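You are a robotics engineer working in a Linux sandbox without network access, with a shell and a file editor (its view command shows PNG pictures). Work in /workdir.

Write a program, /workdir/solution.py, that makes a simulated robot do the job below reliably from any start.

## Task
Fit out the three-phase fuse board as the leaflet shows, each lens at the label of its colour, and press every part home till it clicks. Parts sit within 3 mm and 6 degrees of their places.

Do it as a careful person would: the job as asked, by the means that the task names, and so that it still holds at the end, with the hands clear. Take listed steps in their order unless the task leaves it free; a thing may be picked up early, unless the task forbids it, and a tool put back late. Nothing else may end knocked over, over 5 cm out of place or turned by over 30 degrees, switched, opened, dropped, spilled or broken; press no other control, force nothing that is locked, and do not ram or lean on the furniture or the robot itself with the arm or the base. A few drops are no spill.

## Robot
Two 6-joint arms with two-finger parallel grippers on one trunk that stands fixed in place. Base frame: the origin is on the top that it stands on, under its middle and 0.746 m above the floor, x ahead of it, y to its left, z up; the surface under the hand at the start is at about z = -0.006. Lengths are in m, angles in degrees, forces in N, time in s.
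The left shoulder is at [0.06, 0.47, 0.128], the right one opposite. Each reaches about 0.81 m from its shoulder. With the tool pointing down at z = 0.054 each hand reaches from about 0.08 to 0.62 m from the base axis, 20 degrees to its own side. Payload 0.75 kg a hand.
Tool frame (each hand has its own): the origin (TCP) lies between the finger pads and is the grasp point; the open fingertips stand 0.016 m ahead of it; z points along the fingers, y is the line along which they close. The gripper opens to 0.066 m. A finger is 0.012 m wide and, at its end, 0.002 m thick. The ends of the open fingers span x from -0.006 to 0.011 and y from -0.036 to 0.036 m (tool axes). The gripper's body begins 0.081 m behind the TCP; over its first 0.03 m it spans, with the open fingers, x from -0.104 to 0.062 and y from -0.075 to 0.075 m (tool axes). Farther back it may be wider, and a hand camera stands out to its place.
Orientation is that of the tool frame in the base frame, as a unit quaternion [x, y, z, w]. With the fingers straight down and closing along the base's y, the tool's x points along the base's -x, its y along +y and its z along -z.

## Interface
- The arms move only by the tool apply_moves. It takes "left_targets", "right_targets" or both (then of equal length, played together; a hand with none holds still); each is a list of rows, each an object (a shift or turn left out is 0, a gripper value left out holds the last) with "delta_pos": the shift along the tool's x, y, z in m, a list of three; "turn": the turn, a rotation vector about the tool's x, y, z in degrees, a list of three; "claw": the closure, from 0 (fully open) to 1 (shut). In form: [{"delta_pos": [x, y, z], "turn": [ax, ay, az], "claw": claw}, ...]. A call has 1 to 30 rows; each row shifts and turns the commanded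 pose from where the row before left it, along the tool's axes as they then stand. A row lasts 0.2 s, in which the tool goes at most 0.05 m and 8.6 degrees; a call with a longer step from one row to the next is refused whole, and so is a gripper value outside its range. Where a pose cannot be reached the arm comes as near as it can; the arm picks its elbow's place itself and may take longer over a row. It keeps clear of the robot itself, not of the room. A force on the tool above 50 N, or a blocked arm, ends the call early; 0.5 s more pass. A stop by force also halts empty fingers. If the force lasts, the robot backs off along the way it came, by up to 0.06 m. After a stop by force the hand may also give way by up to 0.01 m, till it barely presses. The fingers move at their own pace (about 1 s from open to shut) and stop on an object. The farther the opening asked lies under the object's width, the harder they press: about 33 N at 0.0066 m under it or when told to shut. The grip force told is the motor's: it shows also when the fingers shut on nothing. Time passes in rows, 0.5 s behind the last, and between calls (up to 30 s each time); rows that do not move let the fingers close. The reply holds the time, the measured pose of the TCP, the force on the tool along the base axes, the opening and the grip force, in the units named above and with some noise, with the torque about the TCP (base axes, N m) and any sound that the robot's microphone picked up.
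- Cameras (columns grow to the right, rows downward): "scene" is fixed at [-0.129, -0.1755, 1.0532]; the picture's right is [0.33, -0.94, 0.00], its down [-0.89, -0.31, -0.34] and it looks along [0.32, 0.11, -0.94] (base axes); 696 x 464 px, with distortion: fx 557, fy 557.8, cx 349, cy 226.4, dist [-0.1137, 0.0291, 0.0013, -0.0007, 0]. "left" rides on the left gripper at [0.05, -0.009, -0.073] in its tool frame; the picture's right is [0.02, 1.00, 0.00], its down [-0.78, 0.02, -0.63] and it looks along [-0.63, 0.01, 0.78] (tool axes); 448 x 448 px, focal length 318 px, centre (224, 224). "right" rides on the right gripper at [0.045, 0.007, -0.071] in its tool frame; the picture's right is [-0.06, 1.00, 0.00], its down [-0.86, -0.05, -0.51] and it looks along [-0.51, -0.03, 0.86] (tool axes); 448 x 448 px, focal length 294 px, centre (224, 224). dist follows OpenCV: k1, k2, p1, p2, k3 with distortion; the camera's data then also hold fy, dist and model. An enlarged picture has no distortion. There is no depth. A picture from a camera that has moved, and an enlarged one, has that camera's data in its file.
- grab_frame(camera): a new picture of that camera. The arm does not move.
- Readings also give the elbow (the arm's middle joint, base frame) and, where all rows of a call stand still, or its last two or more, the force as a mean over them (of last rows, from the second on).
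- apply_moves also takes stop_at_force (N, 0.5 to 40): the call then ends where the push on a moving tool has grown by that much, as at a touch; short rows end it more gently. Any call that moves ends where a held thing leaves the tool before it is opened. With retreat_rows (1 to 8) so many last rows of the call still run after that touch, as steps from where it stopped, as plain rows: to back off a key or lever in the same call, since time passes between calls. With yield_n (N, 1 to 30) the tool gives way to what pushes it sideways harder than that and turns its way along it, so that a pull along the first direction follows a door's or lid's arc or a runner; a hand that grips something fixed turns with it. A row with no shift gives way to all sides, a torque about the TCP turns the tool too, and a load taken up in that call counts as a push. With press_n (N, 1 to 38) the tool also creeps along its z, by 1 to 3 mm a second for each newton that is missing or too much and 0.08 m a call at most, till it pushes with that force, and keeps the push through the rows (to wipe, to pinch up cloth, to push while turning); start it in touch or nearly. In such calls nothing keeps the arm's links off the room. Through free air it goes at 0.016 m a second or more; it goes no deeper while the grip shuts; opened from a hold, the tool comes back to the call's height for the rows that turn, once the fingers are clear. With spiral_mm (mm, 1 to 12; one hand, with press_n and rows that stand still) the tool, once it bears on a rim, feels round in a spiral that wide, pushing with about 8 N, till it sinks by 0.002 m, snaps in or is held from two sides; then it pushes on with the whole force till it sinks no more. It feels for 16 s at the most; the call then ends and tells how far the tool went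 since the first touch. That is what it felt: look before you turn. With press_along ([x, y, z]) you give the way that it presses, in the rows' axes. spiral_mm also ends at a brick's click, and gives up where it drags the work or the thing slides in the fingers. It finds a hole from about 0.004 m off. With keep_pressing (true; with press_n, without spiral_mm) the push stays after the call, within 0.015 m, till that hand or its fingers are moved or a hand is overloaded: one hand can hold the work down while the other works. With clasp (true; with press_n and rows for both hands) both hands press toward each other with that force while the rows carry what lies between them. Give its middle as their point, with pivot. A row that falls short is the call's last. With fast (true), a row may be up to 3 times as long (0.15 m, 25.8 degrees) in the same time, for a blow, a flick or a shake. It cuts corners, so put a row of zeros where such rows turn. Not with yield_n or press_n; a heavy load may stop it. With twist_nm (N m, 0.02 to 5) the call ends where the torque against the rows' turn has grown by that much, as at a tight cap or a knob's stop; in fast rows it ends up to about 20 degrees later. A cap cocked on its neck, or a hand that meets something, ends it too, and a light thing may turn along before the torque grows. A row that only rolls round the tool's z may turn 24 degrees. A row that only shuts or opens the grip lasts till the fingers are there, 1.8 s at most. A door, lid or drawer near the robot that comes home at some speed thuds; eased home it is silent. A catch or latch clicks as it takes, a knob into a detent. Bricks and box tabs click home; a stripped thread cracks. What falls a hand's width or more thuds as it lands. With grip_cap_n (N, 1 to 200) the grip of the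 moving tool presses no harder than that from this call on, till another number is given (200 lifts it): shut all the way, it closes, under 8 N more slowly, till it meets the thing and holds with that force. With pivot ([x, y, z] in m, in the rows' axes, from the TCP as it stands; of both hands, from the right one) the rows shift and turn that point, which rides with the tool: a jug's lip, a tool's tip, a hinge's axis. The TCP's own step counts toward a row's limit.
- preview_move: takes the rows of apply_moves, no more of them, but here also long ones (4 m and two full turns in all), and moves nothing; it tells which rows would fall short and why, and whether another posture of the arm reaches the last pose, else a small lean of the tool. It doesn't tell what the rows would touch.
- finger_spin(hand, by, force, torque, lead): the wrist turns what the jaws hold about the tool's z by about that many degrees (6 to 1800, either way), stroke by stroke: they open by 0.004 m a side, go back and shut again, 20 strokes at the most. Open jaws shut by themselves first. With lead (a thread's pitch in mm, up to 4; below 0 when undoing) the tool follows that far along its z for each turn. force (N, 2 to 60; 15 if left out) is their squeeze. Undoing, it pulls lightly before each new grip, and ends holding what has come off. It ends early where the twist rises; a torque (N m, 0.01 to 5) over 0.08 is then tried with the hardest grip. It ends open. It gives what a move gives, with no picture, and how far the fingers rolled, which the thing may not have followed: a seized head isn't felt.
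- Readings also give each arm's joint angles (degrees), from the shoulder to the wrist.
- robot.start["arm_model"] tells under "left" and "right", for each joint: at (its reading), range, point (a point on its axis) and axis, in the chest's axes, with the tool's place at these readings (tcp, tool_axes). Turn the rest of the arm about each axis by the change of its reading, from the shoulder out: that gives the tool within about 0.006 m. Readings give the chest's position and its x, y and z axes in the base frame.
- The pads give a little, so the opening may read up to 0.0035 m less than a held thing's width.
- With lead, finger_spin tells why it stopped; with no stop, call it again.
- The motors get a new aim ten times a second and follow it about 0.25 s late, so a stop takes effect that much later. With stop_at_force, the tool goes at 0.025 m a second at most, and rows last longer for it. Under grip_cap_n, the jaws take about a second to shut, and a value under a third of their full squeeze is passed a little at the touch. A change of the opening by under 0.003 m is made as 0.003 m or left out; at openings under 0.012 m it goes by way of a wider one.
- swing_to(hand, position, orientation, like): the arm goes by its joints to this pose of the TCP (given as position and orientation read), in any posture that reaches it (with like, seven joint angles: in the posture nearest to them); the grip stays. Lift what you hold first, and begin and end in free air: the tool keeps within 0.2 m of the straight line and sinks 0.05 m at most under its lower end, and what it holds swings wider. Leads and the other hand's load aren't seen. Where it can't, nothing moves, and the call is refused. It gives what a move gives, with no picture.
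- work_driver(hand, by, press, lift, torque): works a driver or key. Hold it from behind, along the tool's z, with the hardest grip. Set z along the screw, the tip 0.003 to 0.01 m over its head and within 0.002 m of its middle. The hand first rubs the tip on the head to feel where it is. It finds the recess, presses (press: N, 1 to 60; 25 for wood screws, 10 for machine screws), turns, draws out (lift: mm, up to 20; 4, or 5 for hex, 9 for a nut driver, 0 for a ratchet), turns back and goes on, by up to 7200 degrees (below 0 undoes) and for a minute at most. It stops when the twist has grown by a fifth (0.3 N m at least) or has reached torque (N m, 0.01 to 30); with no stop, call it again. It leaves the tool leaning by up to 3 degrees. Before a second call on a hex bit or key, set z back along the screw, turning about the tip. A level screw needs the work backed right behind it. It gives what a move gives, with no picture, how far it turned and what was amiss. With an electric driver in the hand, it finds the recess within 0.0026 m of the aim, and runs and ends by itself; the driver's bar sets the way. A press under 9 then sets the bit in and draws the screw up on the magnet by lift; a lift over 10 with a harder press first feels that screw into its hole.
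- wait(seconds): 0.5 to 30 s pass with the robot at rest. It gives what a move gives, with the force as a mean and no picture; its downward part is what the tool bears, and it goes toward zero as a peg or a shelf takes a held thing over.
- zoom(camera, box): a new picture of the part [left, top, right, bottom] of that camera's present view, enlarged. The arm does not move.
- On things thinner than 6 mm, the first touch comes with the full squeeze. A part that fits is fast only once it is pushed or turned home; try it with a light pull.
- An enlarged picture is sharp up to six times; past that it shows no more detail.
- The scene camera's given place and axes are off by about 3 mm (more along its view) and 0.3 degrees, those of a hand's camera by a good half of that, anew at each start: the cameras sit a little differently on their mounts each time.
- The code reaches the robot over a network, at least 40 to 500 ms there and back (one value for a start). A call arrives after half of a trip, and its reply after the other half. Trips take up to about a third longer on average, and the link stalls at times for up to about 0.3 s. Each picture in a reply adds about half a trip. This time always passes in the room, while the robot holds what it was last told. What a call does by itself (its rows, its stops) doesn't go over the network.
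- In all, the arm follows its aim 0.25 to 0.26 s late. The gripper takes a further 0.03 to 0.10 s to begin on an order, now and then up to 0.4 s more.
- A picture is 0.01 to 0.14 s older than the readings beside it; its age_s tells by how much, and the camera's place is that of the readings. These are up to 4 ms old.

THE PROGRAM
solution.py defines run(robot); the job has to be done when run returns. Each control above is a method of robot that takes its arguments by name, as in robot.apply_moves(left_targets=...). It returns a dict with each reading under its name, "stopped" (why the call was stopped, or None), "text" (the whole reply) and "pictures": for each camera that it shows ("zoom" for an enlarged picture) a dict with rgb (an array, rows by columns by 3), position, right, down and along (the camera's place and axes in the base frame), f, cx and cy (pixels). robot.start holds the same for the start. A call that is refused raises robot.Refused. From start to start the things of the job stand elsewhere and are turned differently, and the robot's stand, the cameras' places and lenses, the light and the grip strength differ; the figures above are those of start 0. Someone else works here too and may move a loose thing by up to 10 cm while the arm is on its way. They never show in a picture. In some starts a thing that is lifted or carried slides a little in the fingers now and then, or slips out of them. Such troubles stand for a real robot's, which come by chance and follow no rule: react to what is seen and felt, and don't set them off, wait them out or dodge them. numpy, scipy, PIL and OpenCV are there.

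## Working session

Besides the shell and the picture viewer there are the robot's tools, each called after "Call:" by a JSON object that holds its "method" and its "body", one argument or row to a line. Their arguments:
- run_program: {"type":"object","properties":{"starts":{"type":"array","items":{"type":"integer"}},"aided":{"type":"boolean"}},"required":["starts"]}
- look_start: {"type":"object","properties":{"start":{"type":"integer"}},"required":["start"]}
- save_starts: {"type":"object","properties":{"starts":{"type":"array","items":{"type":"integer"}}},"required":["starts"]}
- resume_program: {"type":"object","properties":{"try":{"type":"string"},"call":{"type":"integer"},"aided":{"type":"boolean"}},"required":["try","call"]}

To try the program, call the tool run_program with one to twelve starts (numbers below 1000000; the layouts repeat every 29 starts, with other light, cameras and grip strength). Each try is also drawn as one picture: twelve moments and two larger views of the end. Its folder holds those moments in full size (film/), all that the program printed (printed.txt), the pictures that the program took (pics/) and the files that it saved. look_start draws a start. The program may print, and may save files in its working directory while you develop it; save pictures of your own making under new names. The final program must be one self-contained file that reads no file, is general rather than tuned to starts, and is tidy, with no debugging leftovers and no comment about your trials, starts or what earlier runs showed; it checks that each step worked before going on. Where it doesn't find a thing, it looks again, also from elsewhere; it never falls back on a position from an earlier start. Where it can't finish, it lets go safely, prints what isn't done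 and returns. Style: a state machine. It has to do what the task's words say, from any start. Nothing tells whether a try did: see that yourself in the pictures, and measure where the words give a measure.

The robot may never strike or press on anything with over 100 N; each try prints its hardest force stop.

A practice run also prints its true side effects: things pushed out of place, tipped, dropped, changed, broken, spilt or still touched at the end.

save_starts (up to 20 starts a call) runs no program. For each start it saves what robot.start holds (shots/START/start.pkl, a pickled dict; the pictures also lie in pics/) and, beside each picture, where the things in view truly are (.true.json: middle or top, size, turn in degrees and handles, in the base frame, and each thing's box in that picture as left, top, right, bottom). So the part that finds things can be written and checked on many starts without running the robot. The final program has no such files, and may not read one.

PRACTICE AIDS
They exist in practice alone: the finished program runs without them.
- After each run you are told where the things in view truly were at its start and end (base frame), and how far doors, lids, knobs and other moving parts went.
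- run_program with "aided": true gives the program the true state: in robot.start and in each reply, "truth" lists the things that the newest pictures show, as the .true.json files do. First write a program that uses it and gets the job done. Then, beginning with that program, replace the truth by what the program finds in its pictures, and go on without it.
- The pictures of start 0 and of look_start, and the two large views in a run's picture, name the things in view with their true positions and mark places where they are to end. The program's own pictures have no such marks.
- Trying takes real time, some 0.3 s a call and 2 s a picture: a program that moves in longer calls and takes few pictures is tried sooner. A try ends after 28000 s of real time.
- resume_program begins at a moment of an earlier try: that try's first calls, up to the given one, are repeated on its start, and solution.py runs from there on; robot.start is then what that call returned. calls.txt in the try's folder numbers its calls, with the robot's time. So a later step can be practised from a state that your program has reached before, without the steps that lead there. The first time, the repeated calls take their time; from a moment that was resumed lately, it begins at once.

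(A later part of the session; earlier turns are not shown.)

```bash
cd /workdir && sed -n 520,1010p solution.py
```

```text
def about(axis, degrees):
    return rot(np.asarray(degrees, float)[..., None] * axis)


class Kinematics:
    """One arm's six joints (degrees): waist, shoulder, elbow, forearm roll, wrist bend, tool roll."""

    LIVE = [0, 1, 3, 4, 5, 6]

    def __init__(self, model, chest):
        point, axis, at = (np.array(model[key])[self.LIVE] for key in ("point", "axis", "at"))
        upper, fore, hand = point[2] - point[1], point[4] - point[2], model["tcp"] - point[4]
        self.shoulder = point[1] + chest
        self.lengths = norm(np.array([upper, fore, hand]))
        self.sign = np.sign([axis[0, 2], 1, 1, axis[3] @ fore, 1, axis[5] @ hand])
        self.crook = np.degrees(np.arctan2(upper @ np.cross(axis[1], Z), upper[2])) - at[1]
        self.limits = np.array(model["range"])[self.LIVE]

    def chain(self, q):
        """The tool's pose, and a point on each joint's axis and that axis."""
        q = np.asarray(q, float)
        waist = about(Z, q[..., 0])
        upper = waist @ about(Y, q[..., 1] + self.crook - 90)
        fore = waist @ about(Y, q[..., 1] + q[..., 2] - 90) @ about(X, q[..., 3])
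        hand = fore @ about(Y, q[..., 4]) @ about(X, q[..., 5])
        elbow = self.shoulder + self.lengths[0] * upper[..., 0]
        wrist = elbow + self.lengths[1] * fore[..., 0]
        shoulder = np.broadcast_to(self.shoulder, elbow.shape)
        points = np.stack([shoulder, shoulder, elbow, wrist, wrist, wrist], -2)
        axes = np.stack([waist[..., 2], waist[..., 1], waist[..., 1], fore[..., 0], fore[..., 1], hand[..., 0]], -2)
        return pose(hand @ LINK_TO_TOOL, wrist + self.lengths[2] * hand[..., 0]), points, axes

    def tool(self, q):
        return self.chain(q)[0]

    def jacobian(self, q):
        T, points, axes = self.chain(q)
        return np.c_[np.cross(axes, T[:3, 3] - points), axes].T

    def gravity(self, q):
        """The torques (N m) with which the arm's weight pulls on its joints."""
        T, points, axes = self.chain(q)
        elbow, wrist = points[..., 2, :], points[..., 3, :]
        weights = ((7.8, 0.3 * self.shoulder + 0.7 * elbow, 2), (7.2, 0.37 * elbow + 0.63 * wrist, 3),
                   (9.0, apply(T, np.array([-0.004, 0, -0.11])), 6))
        return sum(-weight * np.cross(axes, place[..., None, :] - points)[..., 2] * (np.arange(6) < joints)
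                   for weight, place, joints in weights)

    def joints(self, T):
        """Joint angles for tool poses, and how many degrees they keep from any limit or dead point."""
        upper, fore, hand = self.lengths
        wrist = T[..., :3, 3] - hand * T[..., :3, 2] - self.shoulder
        span = norm(wrist)
        lift = np.degrees(np.arccos(np.clip((upper ** 2 + span ** 2 - fore ** 2) / (2 * upper * span), -1, 1)))
        bend = np.degrees(np.arccos(np.clip((span ** 2 - upper ** 2 - fore ** 2) / (2 * upper * fore), -1, 1)))
        waist = np.degrees(np.arctan2(wrist[..., 1], wrist[..., 0]))
        shoulder, elbow = angle(wrist, Z) - lift - self.crook, bend + self.crook
        forearm = about(Z, waist) @ about(Y, shoulder + elbow - 90)
        M = np.swapaxes(forearm, -1, -2) @ T[..., :3, :3] @ LINK_TO_TOOL.T
        q = np.stack([waist, shoulder, elbow,
                      np.degrees(np.arctan2(M[..., 1, 0], -M[..., 2, 0])),
                      np.degrees(np.arccos(np.clip(M[..., 0, 0], -1, 1))),
                      np.degrees(np.arctan2(M[..., 0, 1], M[..., 0, 2]))], -1)
        room = np.minimum(q - self.limits[:, 0], self.limits[:, 1] - q).min(-1)
        return q, np.minimum(room, np.minimum(bend - 18, q[..., 4] - 5))

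    def as_read(self, q):
        """The seven joint angles as the robot names them."""
        return np.insert(q * self.sign, 2, 0).tolist()


# ---------------------------------------------------------------- an arm

WIDEST = 0.066
SAG = np.array([0, 0.148, 0.14, 0.6, 0.45, 0])          # degrees per N m of weight
STICK = np.array([0.33, 0.12, 0.11, 0.13, 0.11, 0.27])  # degrees by which friction holds a joint back
STICK_LOADED = np.array([0, 0.083, 0.08, 0, 0, 0])      # more of that per N m of weight
STIFFNESS = np.array([43, 265, 227, 10, 37, 10])        # N m per radian


class Arm:
    """Moves one arm to true poses, allowing for its joints' play, sag and friction.

    errors holds the joints' offsets (degrees), the shift of the arm's foot (m) and the shift (m)
    and turn (rad) of the camera on the hand. The calibration keeps it up to date.
    """

    def __init__(self, robot, side):
        self.robot, self.side = robot, side
        model, chest = robot.start["arm_model"][side], np.array(robot.start["chest position"])
        self.kin = Kinematics(model, chest)
        tool = pose(Rotation.from_matrix(np.transpose(model["tool_axes"])).as_matrix(), model["tcp"] + chest)
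        self.mount = inv(tool) @ View(robot.start["pictures"][side]).T
        self.errors = np.zeros(15)
        self.bias, self.drift = np.zeros((2, 6)), np.zeros(6)
        self.latched, self.failures = 0, []
        self.read(robot.start)
        self.aim, self.aim_known = self.q.copy(), False
        self.home = self.joints(pose(DOWN, self.kin.shoulder + [0.19, 0, 0.1]))[0]

    def read(self, reply):
        self.reply = reply
        axes = Rotation.from_quat(reply[self.side + "_orientation"]).as_matrix()
        self.q = self.kin.joints(pose(axes, reply[self.side + "_position"]))[0]
        self.force = np.array(reply[self.side + "_force"])
        self.opening = reply[self.side + "_opening"]

    def call(self, control, **arguments):
        """Calls the robot, and counts the parts that are heard to click home or to pop loose."""
        reply = getattr(self.robot, control)(**arguments)
        sounds = " ".join(line for line in reply["text"].splitlines() if line.startswith("heard"))
        self.latched += sounds.count("snap") + sounds.count("click") - sounds.count("pop")
        return reply

    def true_pose(self, q, errors=None):
        errors = self.errors if errors is None else errors
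        return shift(errors[6:9]) @ self.kin.tool(q + errors[:6])

    def camera_pose(self, q, errors=None):
        errors = self.errors if errors is None else errors
        return self.true_pose(q, errors) @ nudged(self.mount, errors[9:])

    @property
    def T(self):
        return self.true_pose(self.q)

    def joints(self, T):
        """The readings at which the tool truly stands at T, and their room in degrees."""
        q, room = self.kin.joints(shift(-self.errors[6:9]) @ T)
        q = q - self.errors[:6]
        return q, np.minimum(room, np.minimum(q - self.kin.limits[:, 0], self.kin.limits[:, 1] - q).min(-1))

    def lag(self, q, way):
        """How far the joints rest from their aims after going that way (-1 to 1 each)."""
        weight = self.kin.gravity(q)
        learnt = (self.bias[0] * (1 - way) + self.bias[1] * (1 + way)) / 2
        return SAG * weight - way * (STICK + STICK_LOADED * np.abs(weight)) + learnt + self.drift

    def send(self, aims=(), opening=None, rest=0, **options):
        """Aims the joints at each of these in turn, a row each; returns whether all rows ran."""
        poses = self.kin.tool([self.aim] + list(aims))
        limit = 3 if options.get("fast") else 1
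        rows = []
        for A, B in zip(poses, poses[1:]):
            n = int(max(norm(B[:3, 3] - A[:3, 3]) / 0.049, norm(rotvec(inv(A) @ B)) / 8.5) / limit) + 1
            way = between(A, B, np.linspace(0, 1, n + 1))
            rows += [{"delta_pos": D[:3, 3].tolist(), "turn": rotvec(D).tolist()} for D in inv(way[:-1]) @ way[1:]]
        rows += [{"delta_pos": [0, 0, 0]} for _ in range(rest)]
        if opening is not None:
            rows[0]["claw"] = float(np.clip(1 - opening / WIDEST, 0, 1))
        self.aim = np.array(aims[-1]) if len(aims) else self.aim
        for first in range(0, len(rows), 30):
            self.read(self.call("apply_moves", **{self.side + "_targets": rows[first:first + 30]}, **options))
            if self.reply["stopped"] or "out of reach" in self.reply["text"]:
                self.aim, self.aim_known = self.q.copy(), False
                return False
        return True

    def follow(self, path, learn=False, strain=0, **options):
        """Takes the joints through these readings, a row each; in free air it can learn their lag.

        strain is added to the aims, to make the tool push.
        """
        path = np.asarray(path)
        ahead = path[np.minimum(np.arange(len(path)) + 1, len(path) - 1)]
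        way = np.tanh((ahead - np.vstack([self.q, self.q, path])[:len(path)]) / 0.06)
        self.drift = self.drift * 0.88 ** len(path)
        start = [self.q - self.lag(self.q, way[0])] if len(path) > 1 else np.zeros((0, 6))
        done = self.send(np.vstack([start, path - self.lag(path, way)]) + strain, **options)
        if done and learn:
            miss = np.clip(self.q - path[-1], -0.5, 0.5)
            self.bias = np.clip(self.bias + 0.12 * miss * np.clip([-way[-1], way[-1]], 0, 1), -0.5, 0.5)
            self.drift = self.drift + 0.7 * miss * np.abs(way[-1])
        return done

    def strain(self, force, point):
        """By how much the aims must lead the joints for the tool to push with that force at a point."""
        wrench = np.r_[force, np.cross(point - self.T[:3, 3], force)]
        return np.degrees(self.kin.jacobian(self.q).T @ wrench / STIFFNESS)

    def line(self, T, pace=0.012, **options):
        """Goes straight to T, pace metres a row."""
        step = difference(T, self.T)
        n = int(max(norm(step[:3]) / pace, np.degrees(norm(step[3:])) / 7)) + 1
        return self.follow(self.joints(between(self.T, T, np.arange(1, n + 1) / n))[0], **options)

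    def glide(self, path, **options):
        """Runs along a path of joint readings, easing in and out."""
        path = np.vstack([self.q, path])
        poses = self.kin.tool(path)
        steps = np.max([norm(np.diff(poses[:, :3, 3], axis=0)) / 0.05, norm(rotvec(inv(poses[:-1]) @ poses[1:])) / 15,
                        np.abs(np.diff(path, axis=0) / [9, 8, 9, 14, 12, 18]).max(1)], 0)
        gone = np.r_[0, np.cumsum(steps + 1e-9)]
        rows = np.arange(int(gone[-1]) + 3)
        progress = np.cumsum(np.minimum(np.minimum(rows, rows[::-1]) + 0.7, 2.5))
        places = progress / progress[-1] * gone[-1]
        return self.follow(np.transpose([np.interp(places, gone, joint) for joint in path.T]), fast=True, **options)

    def swing(self, q):
        """Aims the joints afresh, so that the aim is known again."""
        aim = q - self.lag(q, np.tanh((q - self.q) / 0.06))
        T = self.kin.tool(aim)
        self.read(self.call("swing_to", hand=self.side, position=T[:3, 3].tolist(), like=self.kin.as_read(aim),
                            orientation=Rotation.from_matrix(T[:3, :3]).as_quat().tolist()))
        self.aim, self.aim_known = aim, not self.reply["stopped"]

    def look(self, box=None):
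        """A picture from the hand's camera, or an enlarged part of one."""
        if box is None:
            view = View(self.call("grab_frame", camera=self.side)["pictures"][self.side])
        else:
            view = View(self.call("zoom", camera=self.side, box=[int(v) for v in box])["pictures"]["zoom"])
        self.q = self.kin.joints(view.T @ inv(self.mount))[0]
        view.arm, view.q, view.T = self, self.q, self.camera_pose(self.q)
        view.covered = view.silhouette(finger_shape(self.opening), self.T, view.f / 50)
        return view

    def find_fingertips(self):
        """Learns from a picture of the open fingers where the camera truly sits on the hand."""
        view = self.look()
        view.T, view.covered = self.mount, np.ones_like(view.covered)
        for side in SIDES:
            tip = view.project(np.array([2.7 * MM, side * self.opening / 2, 17 * MM]))
            cv2.circle(view.covered, tuple(tip.astype(int).tolist()), 45, 0, -1)
        fit = Fit(finger_shape(self.opening), np.eye(4), [view], certainty(0.004, 0.2), (14, 7, 3))
        if fit.support > 0.7:
            self.errors[9:12] = -fit.T[:3, 3]
        return fit.support > 0.7


class Calibration:
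    """Estimates the board's place and size together with the arms' errors (a Kalman filter)."""

    ARM_SPREAD = np.r_[0.5, 0.5, 0.6, 2.5, 2.5, 3, [3 * MM] * 3, [0.5 * MM] * 3, [np.radians(0.2)] * 3]

    def __init__(self, arms, board, scale):
        self.arms = list(arms)
        self.state = np.r_[board[:3, 3], rotvec(board)[2], scale, arms[0].errors, arms[1].errors]
        self.covariance = np.diag(np.r_[0.015, 0.015, 0.008, 2, 0.03, self.ARM_SPREAD, self.ARM_SPREAD] ** 2)

    @property
    def board(self):
        return pose(rot(self.state[3] * Z), self.state[:3])

    @property
    def scale(self):
        return self.state[4]

    def errors(self, state, arm):
        first = 5 + 15 * self.arms.index(arm)
        return state[first:first + 15]

    def learn(self, view, fit, scale):
        """Takes in a fit of the board, made at that scale; returns whether it was credible."""
        arm, seen = view.arm, inv(view.T) @ fit.T
        seen[:3, 3] *= 1 - 0.025 * seen[2, 3]  # blur eats into the dark board's edges, so that it looks farther

        def mismatch(state):
            found = pose(seen[:3, :3], seen[:3, 3] * state[4] / scale)
            return difference(arm.camera_pose(view.q, self.errors(state, arm)) @ found,
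                              pose(rot(state[3] * Z), state[:3]))

        to_board = lever(fit.T[:3, 3] - view.T[:3, 3])
        noise = inv(fit.information / 2 + certainty(0.1, 30)) + to_board @ inv(certainty(1.1 * MM, 0.25)) @ to_board.T
        miss = mismatch(self.state)
        slopes = np.array([(mismatch(self.state + 1e-5 * e) - miss) / 1e-5 for e in np.eye(len(self.state))]).T
        weight = inv(slopes @ self.covariance @ slopes.T + noise)
        if miss @ weight @ miss > 50:
            return False
        gain = self.covariance @ slopes.T @ weight
        self.state = self.state - gain @ miss
        self.covariance = self.covariance - gain @ slopes @ self.covariance
        for each in self.arms:
            each.errors = self.errors(self.state, each)
        return True


# ---------------------------------------------------------------- keeping clear

class Terrain:
    """The heights of the things on the table, on a grid."""

    CELL, CORNER, SIZE = 2.5 * MM, np.array([-0.25, -0.9]), np.array([460, 720])

    def __init__(self, level, things):
        heights = np.full(self.SIZE, level, np.float32)
        for shape, T in things:
            for corners, planes in zip(shape.corners, shape.planes):
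                window = tuple(slice(index.min(), index.max() + 1) for index in self.cells(apply(T, corners)))
                places = np.moveaxis(np.mgrid[window], 0, -1) * self.CELL + self.CORNER
                planes = planes @ inv(T) + [0, 0, 1e-9, 0]
                cuts = -(places @ planes[:, :2].T + planes[:, 3]) / planes[:, 2]
                top, bottom = cuts[..., planes[:, 2] > 0].min(-1), cuts[..., planes[:, 2] < 0].max(-1)
                heights[window] = np.maximum(heights[window], np.where(top > bottom, top, level))
        self.maps = {0: heights}

    def cells(self, points):
        index = np.clip((points[..., :2] - self.CORNER) / self.CELL + 0.5, 0, self.SIZE - 1).astype(int)
        return index[..., 0], index[..., 1]

    def height(self, points, margin=0):
        """The height of the highest thing within margin mm of each point."""
        if margin not in self.maps:
            self.maps[margin] = grown(self.maps[0], margin * MM / self.CELL)
        return self.maps[margin][self.cells(points)]

    def depth(self, points, margin=0):
        """How far the lowest of a set of points lies under that height."""
        return (self.height(points, margin) - points[..., 2]).max(-1)


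def ring(corners, z):
    """Points round a level polygon that is mirrored in y."""
    corners = np.array(corners + [(x, -y) for x, y in corners[::-1]], float)
    points = [np.linspace(a, b, int(norm(b - a) / 25) + 1, endpoint=False)
              for a, b in zip(corners, np.roll(corners, -1, 0))]
    return np.insert(np.vstack(points), 2, z, 1)


HAND_POINTS = MM * np.vstack([ring([(28, 60), (-26, 60)], -50), ring([(62, 18), (25, 75), (-35, 75)], -70),
                              ring([(-50, 70), (-108, 32)], -86), ring([(35, 50), (-112, 32)], -140),
                              ring([(40, 40), (-40, 40)], -200)])
# Balls round the hand (x, y, z, radius) that have to keep clear of the robot's feet.
HAND_BALLS = MM * np.array([(0, 36, 10, 13), (0, -36, 10, 13), (15, 68, -104, 37), (15, -68, -104, 37),
                            (-66, 0, -113, 53), (8, 0, -167, 33), (45, 0, -105, 30)])


def body_gap(arm, q):
    """How far the hand keeps from its arm's foot and from the mast's."""
    balls = apply(arm.kin.tool(q), HAND_BALLS[:, :3])
    posts = ((arm.kin.shoulder[:2], 0.017, 0.117), (arm.kin.shoulder[:2], 0.094, 0.064), (0, 0.068, 0.047))
    return np.min([np.hypot(norm(balls[..., :2] - place), np.maximum(balls[..., 2] - top, 0)) - radius - HAND_BALLS[:, 3]
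                   for place, top, radius in posts], (0, -1))


def finger_points(opening):
    """Points on the two fingers, for one opening or for each of several."""
    tip, root = FINGER[0].reshape(2, 4, 3)
    levels = tip + np.array([0, 0.1, 0.22, 0.38, 0.62, 1])[:, None, None] * (root - tip)
    points = MM * np.concatenate([levels, (levels[:, :2] + levels[:, 2:]) / 2], 1).reshape(-1, 3)
    points = points + np.asarray(opening)[..., None, None] / 2 * Y
    return np.concatenate([points, points * [1, -1, 1]], -2)


def clear_path(arm, goal, terrain, load):
    """Joint readings that lead to goal, with the shoulder raised so far that the hand passes over things."""
    points = np.vstack([HAND_POINTS, finger_points(WIDEST), load])
    raises = np.arange(0, 40, 1.5)[:, None] * np.eye(6)[1]
    straight = np.linspace(arm.q, goal, 30)
    bulge = np.sin(np.linspace(0, np.pi, 30))[:, None] * [0, 1, 1, 1, 1, 0]
    found = []
    for drawn_in in (0, 0.4, 0.8):
        paths = (straight + drawn_in * bulge * (arm.home - straight))[:, None] - raises
        depths = np.maximum(terrain.depth(apply(arm.true_pose(paths), points), 18), -body_gap(arm, paths)) + 0.014
        costs = 1000 * np.maximum(depths, 0) + raises[:, 1] / 10 + 1000 * (paths[..., 1] < arm.kin.limits[1, 0] + 3)
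        best = costs.argmin(1)
        best = np.minimum(np.maximum.accumulate(best), np.maximum.accumulate(best[::-1])[::-1])
        found.append((costs.min(1).max() + 2 * drawn_in, paths[np.arange(30), best]))
    path = min(found, key=lambda each: each[0])[1]
    return np.vstack([np.maximum(path, arm.kin.limits[:, 0] + 2), goal])


def viewpoint(arm, target, distance, terrain, way=-Z):
    """Joint readings at which the hand's camera looks at target about that way, and their cost."""
    leans = [0 * Z] + [rot(a * Z) @ X * lean for lean in (12, 24, 36) for a in range(0, 360, 30)]
    R = (rot(leans)[:, None] @ rot(np.arange(0, 360, 20)[:, None] * Z) @ DOWN).reshape(-1, 3, 3)
    rays = R @ unit(np.array([0, -0.2, 1]))
    tools = pose(R, target - distance * rays) @ inv(arm.mount)
    q, room = arm.joints(tools)
    blocked = terrain.depth(apply(tools, np.vstack([HAND_POINTS, finger_points(WIDEST)])), 18) > -0.02
    costs = angle(rays, way) + 0.08 * np.abs(q - arm.q).max(1) + 1000 * (blocked | (room < 8) | (body_gap(arm, q) < 0.02))
    return q[costs.argmin()], costs.min()


# ---------------------------------------------------------------- recognising parts

def lying(tilts, step=10, turns=360):
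    """Rotations of a part that is tipped about its x by these angles and then turned every way."""
    return [rot(yaw * Z) @ rot(tilt * X) for tilt in tilts for yaw in range(0, turns, step)]


RESTS = {"base": lying((0, 180), turns=180) + lying((28, 90)) + [R @ rot(90 * Y) for R in lying((0,), 15)],
         "carrier": lying((0, 180), turns=180) + lying((43, 92, 112)),
         "lamp": lying((0,), turns=1) + lying((25,), 45) + lying((70, 135), 15),
         "lens": lying((0, 180), turns=1) + lying((30, 150), 45) + lying((100,), 30)}
LEVEL_RESTS = {"base": (0, 29, 90, 180), "carrier": (0, 43, 111, 180), "lamp": (0, 70, 135), "lens": (0, 180)}
ROUND = ("lamp", "lens")
COLOURS = ("red", "yellow", "blue")


def tints(rgb):
    """Red and blue against green, and brightness, on a logarithmic scale."""
    return np.log(rgb + 12) @ np.array([[1, 0, 1 / 3], [-1, -1, 1 / 3], [0, 1, 1 / 3]], np.float32)


def colourfulness(tint):
    """How red, how yellow and how blue a tint is."""
    red, blue = tint[..., 0], tint[..., 1]
    return np.stack([red + np.minimum(blue, 0) / 2, -blue - np.maximum(red - 0.3, 0), (blue - red) * 0.8], -1)


def strangeness(view, grounds, reach):
    """From 0 to 1 for each pixel: how unlike it is to the grounds (masks) within reach pixels of it."""
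    tint = tints(cv2.GaussianBlur(view.rgb, (0, 0), 1.0))
    nearest = np.full(view.covered.shape, np.inf, np.float32)
    for mask in grounds:
        samples = tint[(mask > 0) & (view.covered == 0)][::5]
        if len(samples) < 20:
            continue
        mean, weight = np.median(samples, 0), np.diag(np.array([0.05, 0.07, 0.4]) ** -2)
        for _ in range(3):
            distances = np.sum((samples - mean) @ weight * (samples - mean), 1)
            usual = samples[distances <= max(7, np.median(distances))]
            mean, weight = usual.mean(0), inv(np.cov(usual.T) + np.diag([0.015, 0.02, 0.1]) ** 2)
        distances = np.sqrt(np.sum((tint - mean) @ weight * (tint - mean), -1))
        nearest = np.where(cv2.distanceTransform(1 - mask, cv2.DIST_L2, 3) < reach, np.minimum(nearest, distances), nearest)
    return np.where(np.isfinite(nearest) & (view.covered == 0), np.clip((nearest - 2.5) / 1.5, 0, 1), 0).astype(np.float32)


def surface(shape, T, view):
    """Pixels that show a shape, the material at each, and for how many pixels each stands."""
    v, u = np.nonzero(grown(view.silhouette(shape, T), -2) > view.covered)
    every = len(u) // 600 + 1
    pixels = np.c_[u, v][::every]
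    eye = apply(inv(T), view.T[:3, 3])
    entries = shape.hits(eye, eye + view.rays(pixels) @ T[:3, :3])
    return pixels, np.array(shape.materials)[entries.argmin(0)], every


class Sighting(Fit):
    """A part as fitted in one picture.

    score (0 to 1) tells how well its edges and colours agree, evidence how much of the picture it explains.
    """

    def __init__(self, kind, shape, T, view, prior, expected=None):
        size = view.magnification(apply(T, shape.middle))
        super().__init__(shape, T, [view], prior, (max(6, 3.3 * size), max(4, 1.7 * size), 3), expected=expected)
        self.kind, self.colour, self.score, self.evidence = kind, None, 0.0, 0.0
        pixels, materials, every = surface(shape, self.T, view)
        body = ~np.isin(materials, (BRASS, STEEL))
        if body.sum() < 30:
            return
        tint = tints(view.rgb[pixels[:, 1], pixels[:, 0]])
        usual, vivid = np.median(tint[body], 0), colourfulness(tint)
        if kind == "lens":
            self.colour = int(colourfulness(usual).argmax())
            right = vivid[:, self.colour] > max(0.4, 0.55 * colourfulness(usual).max())
        elif kind == "lamp":
            bright = np.percentile(tint[~body, 2], 80) if np.sum(~body) > 20 else np.log(120)
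            right = (vivid.max(1) < 0.5) & (~body | (tint[:, 2] < bright - 0.3))
        else:
            white = (vivid.max(1) < 0.5) & (norm(tint[:, :2] - usual[:2]) < 0.22) & (usual[2] > np.log(70))
            right = np.where(body, white, tint[:, 1] < usual[1] - 0.1)
        agreement = np.mean(right * (0.4 + 0.6 * view.strange[pixels[:, 1], pixels[:, 0]]))
        self.score = self.support * min(1.0, 0.15 + agreement)
        self.evidence = self.seen / size * (self.support - 0.55) + len(pixels) * every / size ** 2 * (agreement - 0.6) / 15


def guesses(kind, shape, view, spot, ground):
    """Poses in which a part may rest near a pixel, by the edges that its outline would meet."""
    k = min(1.0, 25 * MM / shape.radius / view.magnification(view.on_level(spot, ground)))
    reach, pad = 18, 30
    windows = np.lib.stride_tricks.sliding_window_view(
        np.pad(edge_maps(view.rgb, k), ((0, 0), (pad, pad), (pad, pad))), (2 * reach + 1,) * 2, (1, 2))

    def resting(R, pixel):
        return pose(R, view.on_level(pixel, ground - np.min((shape.hull - shape.middle) @ R[2])) - R @ shape.middle)

    found, uncovered = [], np.zeros_like(view.covered)
    for R in RESTS[kind]:
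        outline = Outline(shape, resting(R, spot), view, uncovered)
        if outline.share < 0.5:
            continue
        u, v = ((outline.pixels + 0.5) * k + pad - reach).astype(int).T
        ways = bearing(outline.across)
        darker, paler = (outline.length * np.where(unlikely, 0.6, 1) for unlikely in (outline.dark, outline.pale))
        score = np.maximum(windows[ways, v, u] * np.float32(darker)[:, None, None],
                           windows[ways - BEARINGS // 2, v, u] * np.float32(paler)[:, None, None]).sum(0)
        v, u = np.unravel_index(score.argmax(), score.shape)
        found.append((score[v, u] / outline.length.sum(), round(R[2, 2], 2), resting(R, spot + (np.array([u, v]) - reach) / k)))
    found.sort(key=lambda each: -each[0])
    tilts = [tilt for _, tilt, _ in found]
    return [T for rank, (score, tilt, T) in enumerate(found)
            if (rank < 4 or tilts[:rank].count(tilt) < 2) and score > max(0.2, 0.65 * found[0][0])]


# ---------------------------------------------------------------- the table as it is known
```

```bash
cd /workdir && sed -n 1010,1390p solution.py
```

```text
class Bench:
    """The board with what is fitted to it, the things round it and the loose parts.

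    doubt tells for each of some places on the table how likely an unknown part lies there.
    """

    PLACES = np.array(list(itertools.product(np.arange(0.0, 0.67, 0.02), np.arange(-0.68, 0.69, 0.02), [0.01])))

    def __init__(self, arms, calibration):
        self.calibration = calibration
        self.stand = stand_shape([arm.kin.shoulder for arm in arms])
        self.leaflet = {side: shift([0.145, 0.3 * side, 0]) for side in SIDES}
        self.fitted, self.parts, self.oddities = [], [], []
        self.rebuild()
        beyond_mat = np.abs(apply(inv(self.T), self.PLACES)[:, :2]) - np.array([0.135, 0.38]) * self.scale
        self.doubt = np.exp(-(norm(np.maximum(beyond_mat, 0)) / 0.1) ** 2) + 0.03

    def rebuild(self):
        """Makes the shapes and heights anew after the calibration or the board has changed."""
        self.T, self.scale = self.calibration.board, self.calibration.scale
        self.table = self.T @ shift(TABLE_LEVEL * self.scale * MM * Z)
        self.shapes, self.kit = part_shapes(self.scale), kit_shape(self.scale)
        self.board = board_shape(self.scale, self.fitted)
        level = self.table[2, 3]
        self.cards = [(leaflet_shape(side, margin=6), self.table @ corner) for side, corner in self.leaflet.items()]
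        self.things = [(self.kit, self.T), (self.board, self.T), (self.stand, shift(level * Z)),
                       (WALLS, self.table)] + self.cards
        self.fixed = Terrain(level, self.things)

    def grounds(self, view):
        """Masks of the board, the racks, the mat, the robot's stand and the table in a picture."""
        board, warmth = view.silhouette(self.board, self.T), tints(view.rgb) @ [1, -1, 0]
        racks = view.silhouette(self.kit, self.T, only=WOOD) > board | view.covered
        racks &= warmth > max(0.25, np.median(np.r_[warmth[racks], 0]))
        layers = [board, racks, view.silhouette(self.kit, self.T),
                  view.silhouette(self.stand, shift(self.table[2, 3] * Z)), view.silhouette(TABLE, self.table, -12)]
        hidden = np.maximum.accumulate([np.max([view.silhouette(*card) for card in self.cards], 0)] + layers)
        return [(layer > before).astype(np.uint8) for layer, before in zip(layers, hidden)]

    def find_leaflet(self, view, side):
        """Finds the corner of the leaflet on that side: the table's colour ends there."""
        mat, _, table = self.grounds(view)[2:]
        everywhere = view.silhouette(TABLE, self.table) > view.silhouette(self.kit, self.T, 8) | view.covered
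        votes = (strangeness(view, [mat, table], view.size[0]) - 0.5) * everywhere
        end = leaflet_shape(side)
        corner = self.leaflet[side]
        for steps in ([shift(y * side * Y) for y in np.arange(-0.2, 0.02, 0.005)],
                      [shift(x * X) for x in np.arange(-0.02, 0.05, 0.004)],
                      [pose(rot(a * Z), y * Y) for a in range(-6, 7, 2) for y in np.arange(-0.021, 0.022, 0.003)]):
            corner = max((corner @ step for step in steps), key=lambda T: np.sum(votes * view.silhouette(end, self.table @ T)))
        self.leaflet[side] = corner
        self.rebuild()

    def seat(self, kind, column):
        """A part's place in the board's frame."""
        return shift(seat_place(kind, column) * self.scale * MM)

    def middle(self, part):
        return apply(part.T, self.shapes[part.kind].middle)

    def clutter(self, but=None):
        return [(self.shapes[part.kind], part.T) for part in self.parts if part is not but]

    def suspect(self, place, spread, weight):
        """Notes that a part may lie about there."""
        self.doubt = self.doubt + weight * np.exp(-(norm(self.PLACES[:, :2] - place[:2]) / spread) ** 2)

    def forget(self, part):
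        """Strikes a part from the list, so that it is looked for again round its last place."""
        self.parts.remove(part)
        self.suspect(self.middle(part), 0.1, 2)

    def likeliest(self, sides):
        """The place from which a look promises most, for parts that were laid out on these sides of the board."""
        open_ground = self.fixed.height(self.PLACES) < self.T[2, 3] + 0.06
        across = apply(inv(self.T), self.PLACES)[:, 1]
        doubt = self.doubt * open_ground * np.where(np.any([across * side > -0.05 for side in sides], 0), 1, 0.2)
        distances = norm(self.PLACES[::3, None] - self.PLACES)
        return self.PLACES[::3][np.argmax(np.exp(-(distances / 0.13) ** 2) @ doubt * open_ground[::3])]

    def recognise(self, view, place):
        """The part that best explains what a picture shows at a place, or None."""
        spot, around = view.project(place), self.fixed.height(place + circle(0.014, 0, n=24), 4)
        found = []
        for kind, shape in self.shapes.items():
            for T in guesses(kind, shape, view, spot, np.percentile(around, 25)):
                sighting = Sighting(kind, shape, T, view, certainty([0.01, 0.01, 0.006], 3 if kind in ROUND else 8))
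                propped = np.abs(angle(sighting.T[:3, 2], Z) - LEVEL_RESTS[kind]).min()
                sighting.evidence -= min(propped / 20, 1) * (5 if np.ptp(around) > 0.005 else 20)
                found.append(sighting)
        best = max(found, key=lambda each: each.evidence, default=None)
        if best is None or best.score < 0.66 or best.evidence < 30 or best.share < 0.7:
            return None
        inside = view.silhouette(self.shapes[best.kind], best.T) > 0
        if any(view.silhouette(self.shapes[part.kind], part.T)[inside].mean() > 0.5 for part in self.parts
               if part.score > best.score + 0.15 and norm(self.middle(part) - place) < 0.08):
            return None
        hull, ray = apply(best.T, self.shapes[best.kind].hull), view.rays(spot)
        rise = np.clip(0, self.fixed.depth(hull, -6), self.fixed.depth(hull, 6) + 0.004)
        best.T = shift(ray * rise / ray[2]) @ best.T
        return best

    def add(self, part):
        """Takes a sighting into the list, in place of an older one of the same part."""
        def same(other):
            distance = norm(self.middle(other) - self.middle(part))
            return distance < 0.012 or other.kind == part.kind and distance < 0.02

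        self.parts = [other for other in self.parts if not same(other)] + [part]

    def scan(self, view, focus):
        """Brings the loose parts round focus up to date from a picture, and from enlargements of what stands out in it."""
        size = view.magnification(focus)
        view.strange = strangeness(view, self.grounds(view), 10)
        view.strange[np.max([view.silhouette(*card, 3) for card in self.cards], 0) > 0] = 0
        everywhere = np.moveaxis(np.mgrid[:view.size[1], :view.size[0]][::-1], 0, -1)
        unexplained = view.strange * (norm(view.on_level(everywhere, focus[2]) - focus) < 0.22)
        unexplained[view.silhouette(print_shape(self.scale), self.T, 3 * size) > 0] = 0
        for kind, column in self.fitted:
            unexplained[view.silhouette(self.shapes[kind], self.T @ self.seat(kind, column), 6 * size) > 0] = 0
        for part in list(self.parts):
            mask = view.silhouette(self.shapes[part.kind], part.T)
            near = norm(self.middle(part) - focus) < 0.15
            if near and mask.sum() > 500 * size ** 2 and not (mask & view.covered).any() and view.strange[mask > 0].mean() < 0.25:
                self.forget(part)
            else:
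                unexplained[grown(mask, 6 * size) > 0] = 0
        in_view = view.free(view.project(self.PLACES), grown(view.covered, 25 * size))
        nearness = np.exp(-(norm(self.PLACES - focus) / 0.22) ** 6)
        self.doubt = self.doubt * (1 - nearness * np.where(in_view, 0.93, 0.3))
        for _ in range(14):
            blurred = cv2.GaussianBlur(unexplained, (0, 0), 6 * size)
            v, u = np.unravel_index(blurred.argmax(), blurred.shape)
            if blurred[v, u] < 0.55:
                break
            ray = view.on_level([u, v], self.table[2, 3] + np.arange(0.12, 0.009, -0.002)[:, None])
            place = ray[np.argmax(ray[:, 2] < self.fixed.height(ray) + 0.014)]
            half = min(0.06 / MM * view.magnification(place), 150)
            middle = np.clip([u, v], half + 1, view.size - half - 2)
            close = view.arm.look([*(middle - half), *(middle + half)])
            close.strange = sample(view.strange, view.project(view.T[:3, 3] + close.rays(everywhere)))
            part = self.recognise(close, place)
            cv2.circle(unexplained, (int(u), int(v)), int((10 if part else 22) * size), 0, -1)
            if part:
                self.add(part)
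                unexplained[view.silhouette(self.shapes[part.kind], part.T, 5 * size) > 0] = 0
            else:
                self.oddities.append(place)
                self.suspect(place, 0.03, 8 * 0.35 ** np.sum(norm(np.array(self.oddities) - place) < 0.04))


# ---------------------------------------------------------------- choosing grasps and routes

PAD = np.array([2.7, 0, 13]) * MM  # where a part is held between the fingers
TIPS = np.array([2.7, 0, 17]) * MM
CLEARANCE = 0.011                  # by so much the fingers open wider than a part
STANDOFF = 0.045                   # from so far back the hand looks at a part before it takes it
ROUND_ABOUT = range(-180, 180, 15)
FROM_ABOVE = range(-60, 61, 10)
FROM_BELOW = range(120, 241, 15)
ASLANT = rot(-29 * X) @ Y  # level, when a base leans on its pins

# Where the pads' middle lies on the part, the axis along which they close, the width there, the
# height that the fingertips keep above, the hand's turns about that axis, and a penalty.
HOLDS = {
    "base": [((0, 0, 13), Y, 36, 2, FROM_ABOVE, 0), ((0, 0, 19), Y, 36, 2, FROM_ABOVE, 1.5), ((0, 0, 10), Y, 36, 2, FROM_BELOW, 1)]
    + [((24 * k, 0, 14), Y, 36, 2, ROUND_ABOUT, 3) for k in SIDES]
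    + [((0, 9, 12), k * Z, 24, 0, range(-45, 46, 15), 1) for k in SIDES]
    + [((x, 0, 11), k * ASLANT, 42.4, 0, range(-45, 46, 15), 4 + abs(x) / 10) for k in SIDES for x in (-20, 0, 20)],
    "carrier": [((0, 0, 17), Y, 18, 12, range(-40, 41, 10), 0), ((0, 0, 18), X, 50, 12.5, FROM_ABOVE, 1),
                ((0, 0, 5), Y, 30, 1.5, FROM_ABOVE, 2), ((0, 0, 5), Y, 30, 0, FROM_BELOW, 1),
                ((0, 0, 5), X, 60, 0.5, ROUND_ABOUT, 2)]
    + [((0, 9 * k, 5), X, 60, 0.5, range(-60 * k, -151 * k, -15 * k), 4) for k in SIDES]
    + [((0, 4, 13), k * Z, 26, 0, range(-30, 31, 15), 6) for k in SIDES],
    "lamp": [((0, 0, 5), Y, 37.6, 1.5, FROM_ABOVE, 0), ((0, 0, 14), Y, 24, 10.3, range(-40, 41, 10), 3),
             ((0, 0, -13), Y, 21.8, -24, range(90, 271, 15), 1)],
    "lens": [((0, 0, 6.5), Y, 32.6, 2, FROM_ABOVE, 0), ((0, 0, 6.5), Y, 32.6, 0, range(75, 286, 15), 0),
             ((0, 0, 11), Y, 32.6, 2, range(-30, 31, 15), 4)]}
# The tilt at which a part may be let go on the table, the tilt at which it comes to rest, and a penalty.
RELEASES = {"base": ((14, 29, 1), (29, 29, 0), (42, 29, 2)), "carrier": ((25, 43, 2), (43, 43, 0), (111, 111, 0), (130, 111, 2)),
            "lamp": ((0, 0, 0), (70, 70, 4)), "lens": ((0, 0, 0),)}
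# The height of the fingertips and their opening when they press on a part from above.
PRESSES = {"base": (24, 0), "lamp": (9, 27), "carrier": (26, 0), "lens": (23.7, 14)}
SET_DOWN_COST, HAND_OVER_COST = 8, 22


def grasps(kind, scale):
    """The tool's poses in a part's frame, with the part's width and a penalty for each."""
    found = []
    for centre, closing, width, floor, pitches, penalty in HOLDS[kind]:
        for pitch in pitches:
            approach = rot(pitch * closing) @ (-Y if abs(closing[2]) == 1 else unit(closing * closing[2] - Z))
            R = np.c_[np.cross(closing, approach), closing, approach]
            lowest = centre[2] * scale + 4 * approach[2] - 4.75 * abs(R[2, 0])
            place = np.array(centre) * scale + max(floor * scale - lowest, 0) * Z
            found.append((pose(R, place * MM) @ shift(-PAD), width * scale * MM, penalty))
    return [np.array(column) for column in zip(*found)]


def lean(tools):
    return angle(tools[..., :3, 2], -Z)


def effort(arm, tools, openings, fixed, loose=None):
    """How awkward each of these tool poses is: infinite where it is out of reach or blocked."""
    openings = np.broadcast_to(np.minimum(openings, WIDEST), tools.shape[:-2])
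    costs = np.full(openings.shape, np.inf)
    wrists = apply(tools, -arm.kin.lengths[2] * Z) - arm.kin.shoulder
    near = (norm(wrists) < arm.kin.lengths[:2].sum()) & (wrists[..., 0] > 0.01) & (wrists[..., 2] > -0.08)
    chosen = np.argwhere(near)
    for first in range(0, len(chosen), 1000):
        batch = tuple(chosen[first:first + 1000].T)
        costs[batch] = awkwardness(arm, tools[batch], openings[batch], fixed, loose)
    return costs


def awkwardness(arm, tools, openings, fixed, loose):
    """Weighs how near the joints come to their limits and the hand to things, at these poses and on the way there."""
    q, room = arm.joints(tools)
    gap = body_gap(arm, q)
    for beside in (shift(STANDOFF * Z) @ tools, tools @ shift(-STANDOFF * Z)):
        other, other_room = arm.joints(beside)
        room = np.minimum(np.minimum(room, other_room), 50 - np.abs(other - q).max(1))
        gap = np.minimum(gap, body_gap(arm, other))
    fingers, hand = apply(tools, finger_points(openings)), apply(tools, HAND_POINTS)
    cost = 0.3 * np.maximum(12 - room, 0) + 0.1 * np.maximum(30 - q[:, 4], 0) + np.maximum(1 - gap / 0.025, 0) ** 2 * 12
    for failure in arm.failures:
        cost += 8 * np.exp(-(norm(tools[:, :3, 3] - failure[:3, 3]) / 0.07) ** 2 - (norm(rotvec(inv(failure) @ tools)) / 30) ** 2)
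    cost += np.clip(fixed.depth(fingers, 5) / 0.002, 0, 3) + np.clip(fixed.depth(hand, 18) / 0.005 + 3, 0, 3)
    if loose is not None:
        cost += np.clip(loose.depth(fingers) / 0.0012, 0, 25) + np.clip(loose.depth(fingers, 4) / 0.004, 0, 3)
        cost += np.clip(loose.depth(hand, 12) / 0.0003 + 10, 0, 200)
    blocked = (room < 2.5) | (gap < -0.015) | (fixed.depth(fingers) > 0.001) | (fixed.depth(hand, 12) > -0.005)
    return np.where(blocked, np.inf, cost)


class Routes:
    """The ways by which a part of one kind gets to a seat: straight, by way of the table or by way of the other hand."""

    def __init__(self, kind, bench, arms):
        self.kind, self.bench, self.arms, self.shape = kind, bench, arms, bench.shapes[kind]
        self.holds, self.widths, self.penalties = grasps(kind, bench.scale)
        self.turns = turn(np.arange(0, 360, 15 if kind in ROUND else 180)[:, None] * Z)
        self.seats = np.array([bench.T @ bench.seat(kind, column) for column in range(3)])
        self.releases, self.rests, self.risks = self.placements()
        spins = turn(np.arange(0, 360, 90 if kind in ROUND else 180)[:, None] * Z)
        self.takers = (spins[:, None] @ self.holds).reshape(-1, 4, 4)
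        self.meetings = pose([rot(a * Z) @ rot(b * X) @ rot(c * Z) for a in range(0, 360, 45) for b in range(15, 180, 30)
                              for c in range(0, 360, 30)], [0.25, 0, 0.22])
        self.putting = {arm: self.handling(arm, self.releases, self.holds, self.widths).min(1) for arm in arms}
        self.regaining = {arm: self.handling(arm, self.rests, self.holds, self.widths).min(1) for arm in arms}
        self.taking = {arm: self.meeting(arm, self.takers) for arm in arms}
        self.clashes = self.clash(self.holds)

    def other(self, arm):
        return self.arms[1 - self.arms.index(arm)]

    def placements(self):
        """Poses in which the part can be let go on level ground, those in which it then rests, and their penalties."""
        fixed, shape = self.bench.fixed, self.shape
        spots = np.array(list(itertools.product(np.arange(0.12, 0.42, 0.02), np.arange(-0.3, 0.31, 0.025), [0])))
        margin = int(shape.radius / MM) + 6
        spots[:, 2] = fixed.height(spots, margin)
        level = spots[(spots[:, 2] - fixed.height(spots, -margin) < MM) & (spots[:, 2] < self.bench.T[2, 3] - 0.02)]
        spots = []
        for spot in level:
            if all(norm(spot - other) > 0.045 for other in spots):
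                spots.append(spot)

        def resting(spot, yaw, tilt):
            R = rot(yaw * Z) @ rot(tilt * X)
            return pose(R, spot - R @ shape.middle - np.min((shape.hull - shape.middle) @ R[2]) * Z)

        found = [(resting(spot, yaw, release), resting(spot, yaw, rest), risk) for spot in spots
                 for release, rest, risk in RELEASES[self.kind] for yaw in range(0, 360 if release else 1, 30)]
        return [np.array(column) for column in zip(*found)]

    def handling(self, arm, poses, holds, widths, loose=None):
        """The cost of taking or leaving the part in each of these poses, for each turn and hold."""
        tools = poses[:, None, None] @ self.turns[:, None] @ holds
        return effort(arm, tools, widths + CLEARANCE, self.bench.fixed, loose) + 2 * (lean(tools) / 45) ** 2

    def seating(self, arm, column, holds, widths, short=0.0):
        """The cost of bringing the part so far short of home, for each turn and hold.

        The hand should stand upright and see the board.
        """
        tools = shift(short * Z) @ self.seats[column] @ self.turns[:, None] @ holds
        sight = angle((tools @ arm.mount)[..., :3, 2], -Z)
        unfit = (lean(tools) > 52) | (norm(apply(holds, PAD)[:, :2]) > 0.01)
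        endways = holds[:, 0, 1] ** 2
        return (effort(arm, tools, widths + CLEARANCE, self.bench.fixed) + 10 * (lean(tools) / 45) ** 2 + 4 * endways
                + 0.25 * np.maximum(sight - 50, 0) + np.where(unfit, np.inf, 0))

    def meeting(self, arm, holds):
        """The cost of holding the part in each pose in which the hands may meet."""
        tools = self.meetings[:, None] @ holds
        inward = -tools[..., 1, 2] * np.sign(arm.kin.shoulder[1])
        return effort(arm, tools, WIDEST, self.bench.fixed) + np.where(inward > 0.6, 2 * (lean(tools) / 90) ** 2, np.inf)

    def clash(self, holds):
        """Infinite for each pair of a giver's and a taker's hold that are in each other's way."""
        crossed = np.abs(holds[:, :3, 1] @ self.takers[:, :3, 1].T) < 0.3
        apart = norm(apply(holds, PAD)[:, None] - apply(self.takers, PAD)) > 0.021
        return np.where((crossed | apart) & (angle(holds[:, None, :3, 2], self.takers[:, :3, 2]) > 118), 0, np.inf)

    def onward(self, part, column):
        """What is left to do, as a cost: for each arm and hold, for each placement, and for each arm as a taker."""
        taken = np.zeros(len(self.rests), bool)
        for shape, T in self.bench.clutter(but=part):
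            distances = norm(apply(self.rests, self.shape.middle) - apply(T, shape.middle))
            taken |= distances < shape.radius + self.shape.radius + 0.03
        holding = {arm: self.seating(arm, column, self.holds, self.widths).min(0) for arm in self.arms}
        for _ in range(4):
            lying = np.min([(self.regaining[arm] + self.penalties + holding[arm]).min(1) for arm in self.arms], 0)
            lying = np.where(taken, np.inf, lying + self.risks + SET_DOWN_COST)
            taking = {arm: self.taking[arm] + np.resize(self.penalties + holding[arm], len(self.takers)) + HAND_OVER_COST
                      for arm in self.arms}
            for arm in self.arms:
                by_table = (self.putting[arm] + lying[:, None]).min(0)
                by_hand = [(giving + (taking[self.other(arm)] + clash).min(1)).min()
                           for giving, clash in zip(self.taking[arm].T, self.clashes)]
                holding[arm] = np.min([holding[arm], by_table, by_hand], 0)
        return holding, lying, taking

    def best_pick(self, part, column, moved=(0, 0, 0)):
        """The cost, the arm, the part's turn, the hold and the width with which a loose part is best taken for a seat."""
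        holding, T = self.onward(part, column)[0], shift(moved) @ part.T
        loose = Terrain(-1, self.bench.clutter(but=part))
        costs = np.array([self.handling(arm, T[None], self.holds, self.widths, loose)[0] + self.penalties + holding[arm]
                          for arm in self.arms])
        arm, spin, hold = np.unravel_index(costs.argmin(), costs.shape)
        return costs.min(), self.arms[arm], self.turns[spin], self.holds[hold], self.widths[hold]

    def best_nudge(self, part, column):
        """The cost, the arm and the tool's first and last pose for pushing a part to where it can be taken."""
        fixed, loose = self.bench.fixed, Terrain(-1, self.bench.clutter())
        middle, points = self.bench.middle(part), apply(part.T, self.shape.point)
        turns = [rot(yaw * Z) @ rot(pitch * Y) @ DOWN for yaw in range(0, 360, 30) for pitch in range(-45, 46, 15)]
        found = []
        for way in circle(1, 0, n=12):
            behind = middle - (np.max((middle - points) @ way) + 0.01) * way
            starts = np.vstack([pose(turns, behind + height * Z) for height in (-0.005, 0.005)]) @ shift(-TIPS)
            ends = shift(0.045 * way) @ starts
            scraping = max(fixed.depth(points + gone * way) for gone in np.arange(0, 0.036, 0.005))
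            outlook = min(self.best_pick(part, column, 0.035 * way)[0], 40) + 100 * norm(middle + 0.035 * way - 0.25 * X)
            for arm in self.arms:
                costs = effort(arm, starts, 0, fixed, loose) + effort(arm, ends, 0, fixed) + 2 * (lean(starts) / 45) ** 2
                found.append((costs.min() + outlook + scraping / 0.0003, arm, starts[costs.argmin()], ends[costs.argmin()]))
        return min(found, key=lambda each: each[0])

    def still_good(self, part, arm, hold, width):
        """Whether a hold can be reached on the part as it lies."""
        return np.isfinite(effort(arm, (part.T @ hold)[None], width + CLEARANCE, self.bench.fixed)[0])

    def next_steps(self, part, column, arm, hold, width):
        """For a held part, the best way to fit it, to set it down and to hand it over, each with its cost first."""
        _, lying, taking = self.onward(part, column)
        holds, widths = hold[None], np.array([width])
        seat = np.min([self.seating(arm, column, holds, widths, short * MM) + 1.2 * short for short in (0, 2, 4)], 0)
        release = self.handling(arm, self.releases, holds, widths, Terrain(-1, self.bench.clutter(but=part)))[..., 0]
        release += np.minimum(lying, 500)[:, None]
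        offer = self.meeting(arm, holds) + taking[self.other(arm)] + self.clash(holds)
        spot, spin = np.unravel_index(release.argmin(), release.shape)
        meeting, taker = np.unravel_index(offer.argmin(), offer.shape)
        return ((seat.min(), self.turns[seat.argmin()]),
                (release.min(), self.releases[spot] @ self.turns[spin], self.rests[spot]),
                (offer.min(), self.meetings[meeting], self.takers[taker], self.widths[taker % len(self.widths)]))


def best_press(bench, arms, kind, column):
    """The arm, the tool's pose in the part's frame and the opening with which to press on a part in its seat."""
    height, opening = np.array(PRESSES[kind]) * bench.scale * MM
    holds = np.array([pose(rot(yaw * Z) @ rot(pitch * Y) @ DOWN, (height + 4.75 * MM * np.sin(np.radians(abs(pitch)))) * Z)
                      for yaw in range(0, 360, 15) for pitch in range(-50, 51, 10)]) @ shift(-TIPS)
    tools = bench.T @ bench.seat(kind, column) @ shift(0.013 * Z) @ holds
    costs = np.array([effort(arm, tools, opening, bench.fixed) + 10 * (lean(tools) / 45) ** 2 for arm in arms])
    arm, hold = np.unravel_index(costs.argmin(), costs.shape)
    return arms[arm], holds[hold], opening
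```

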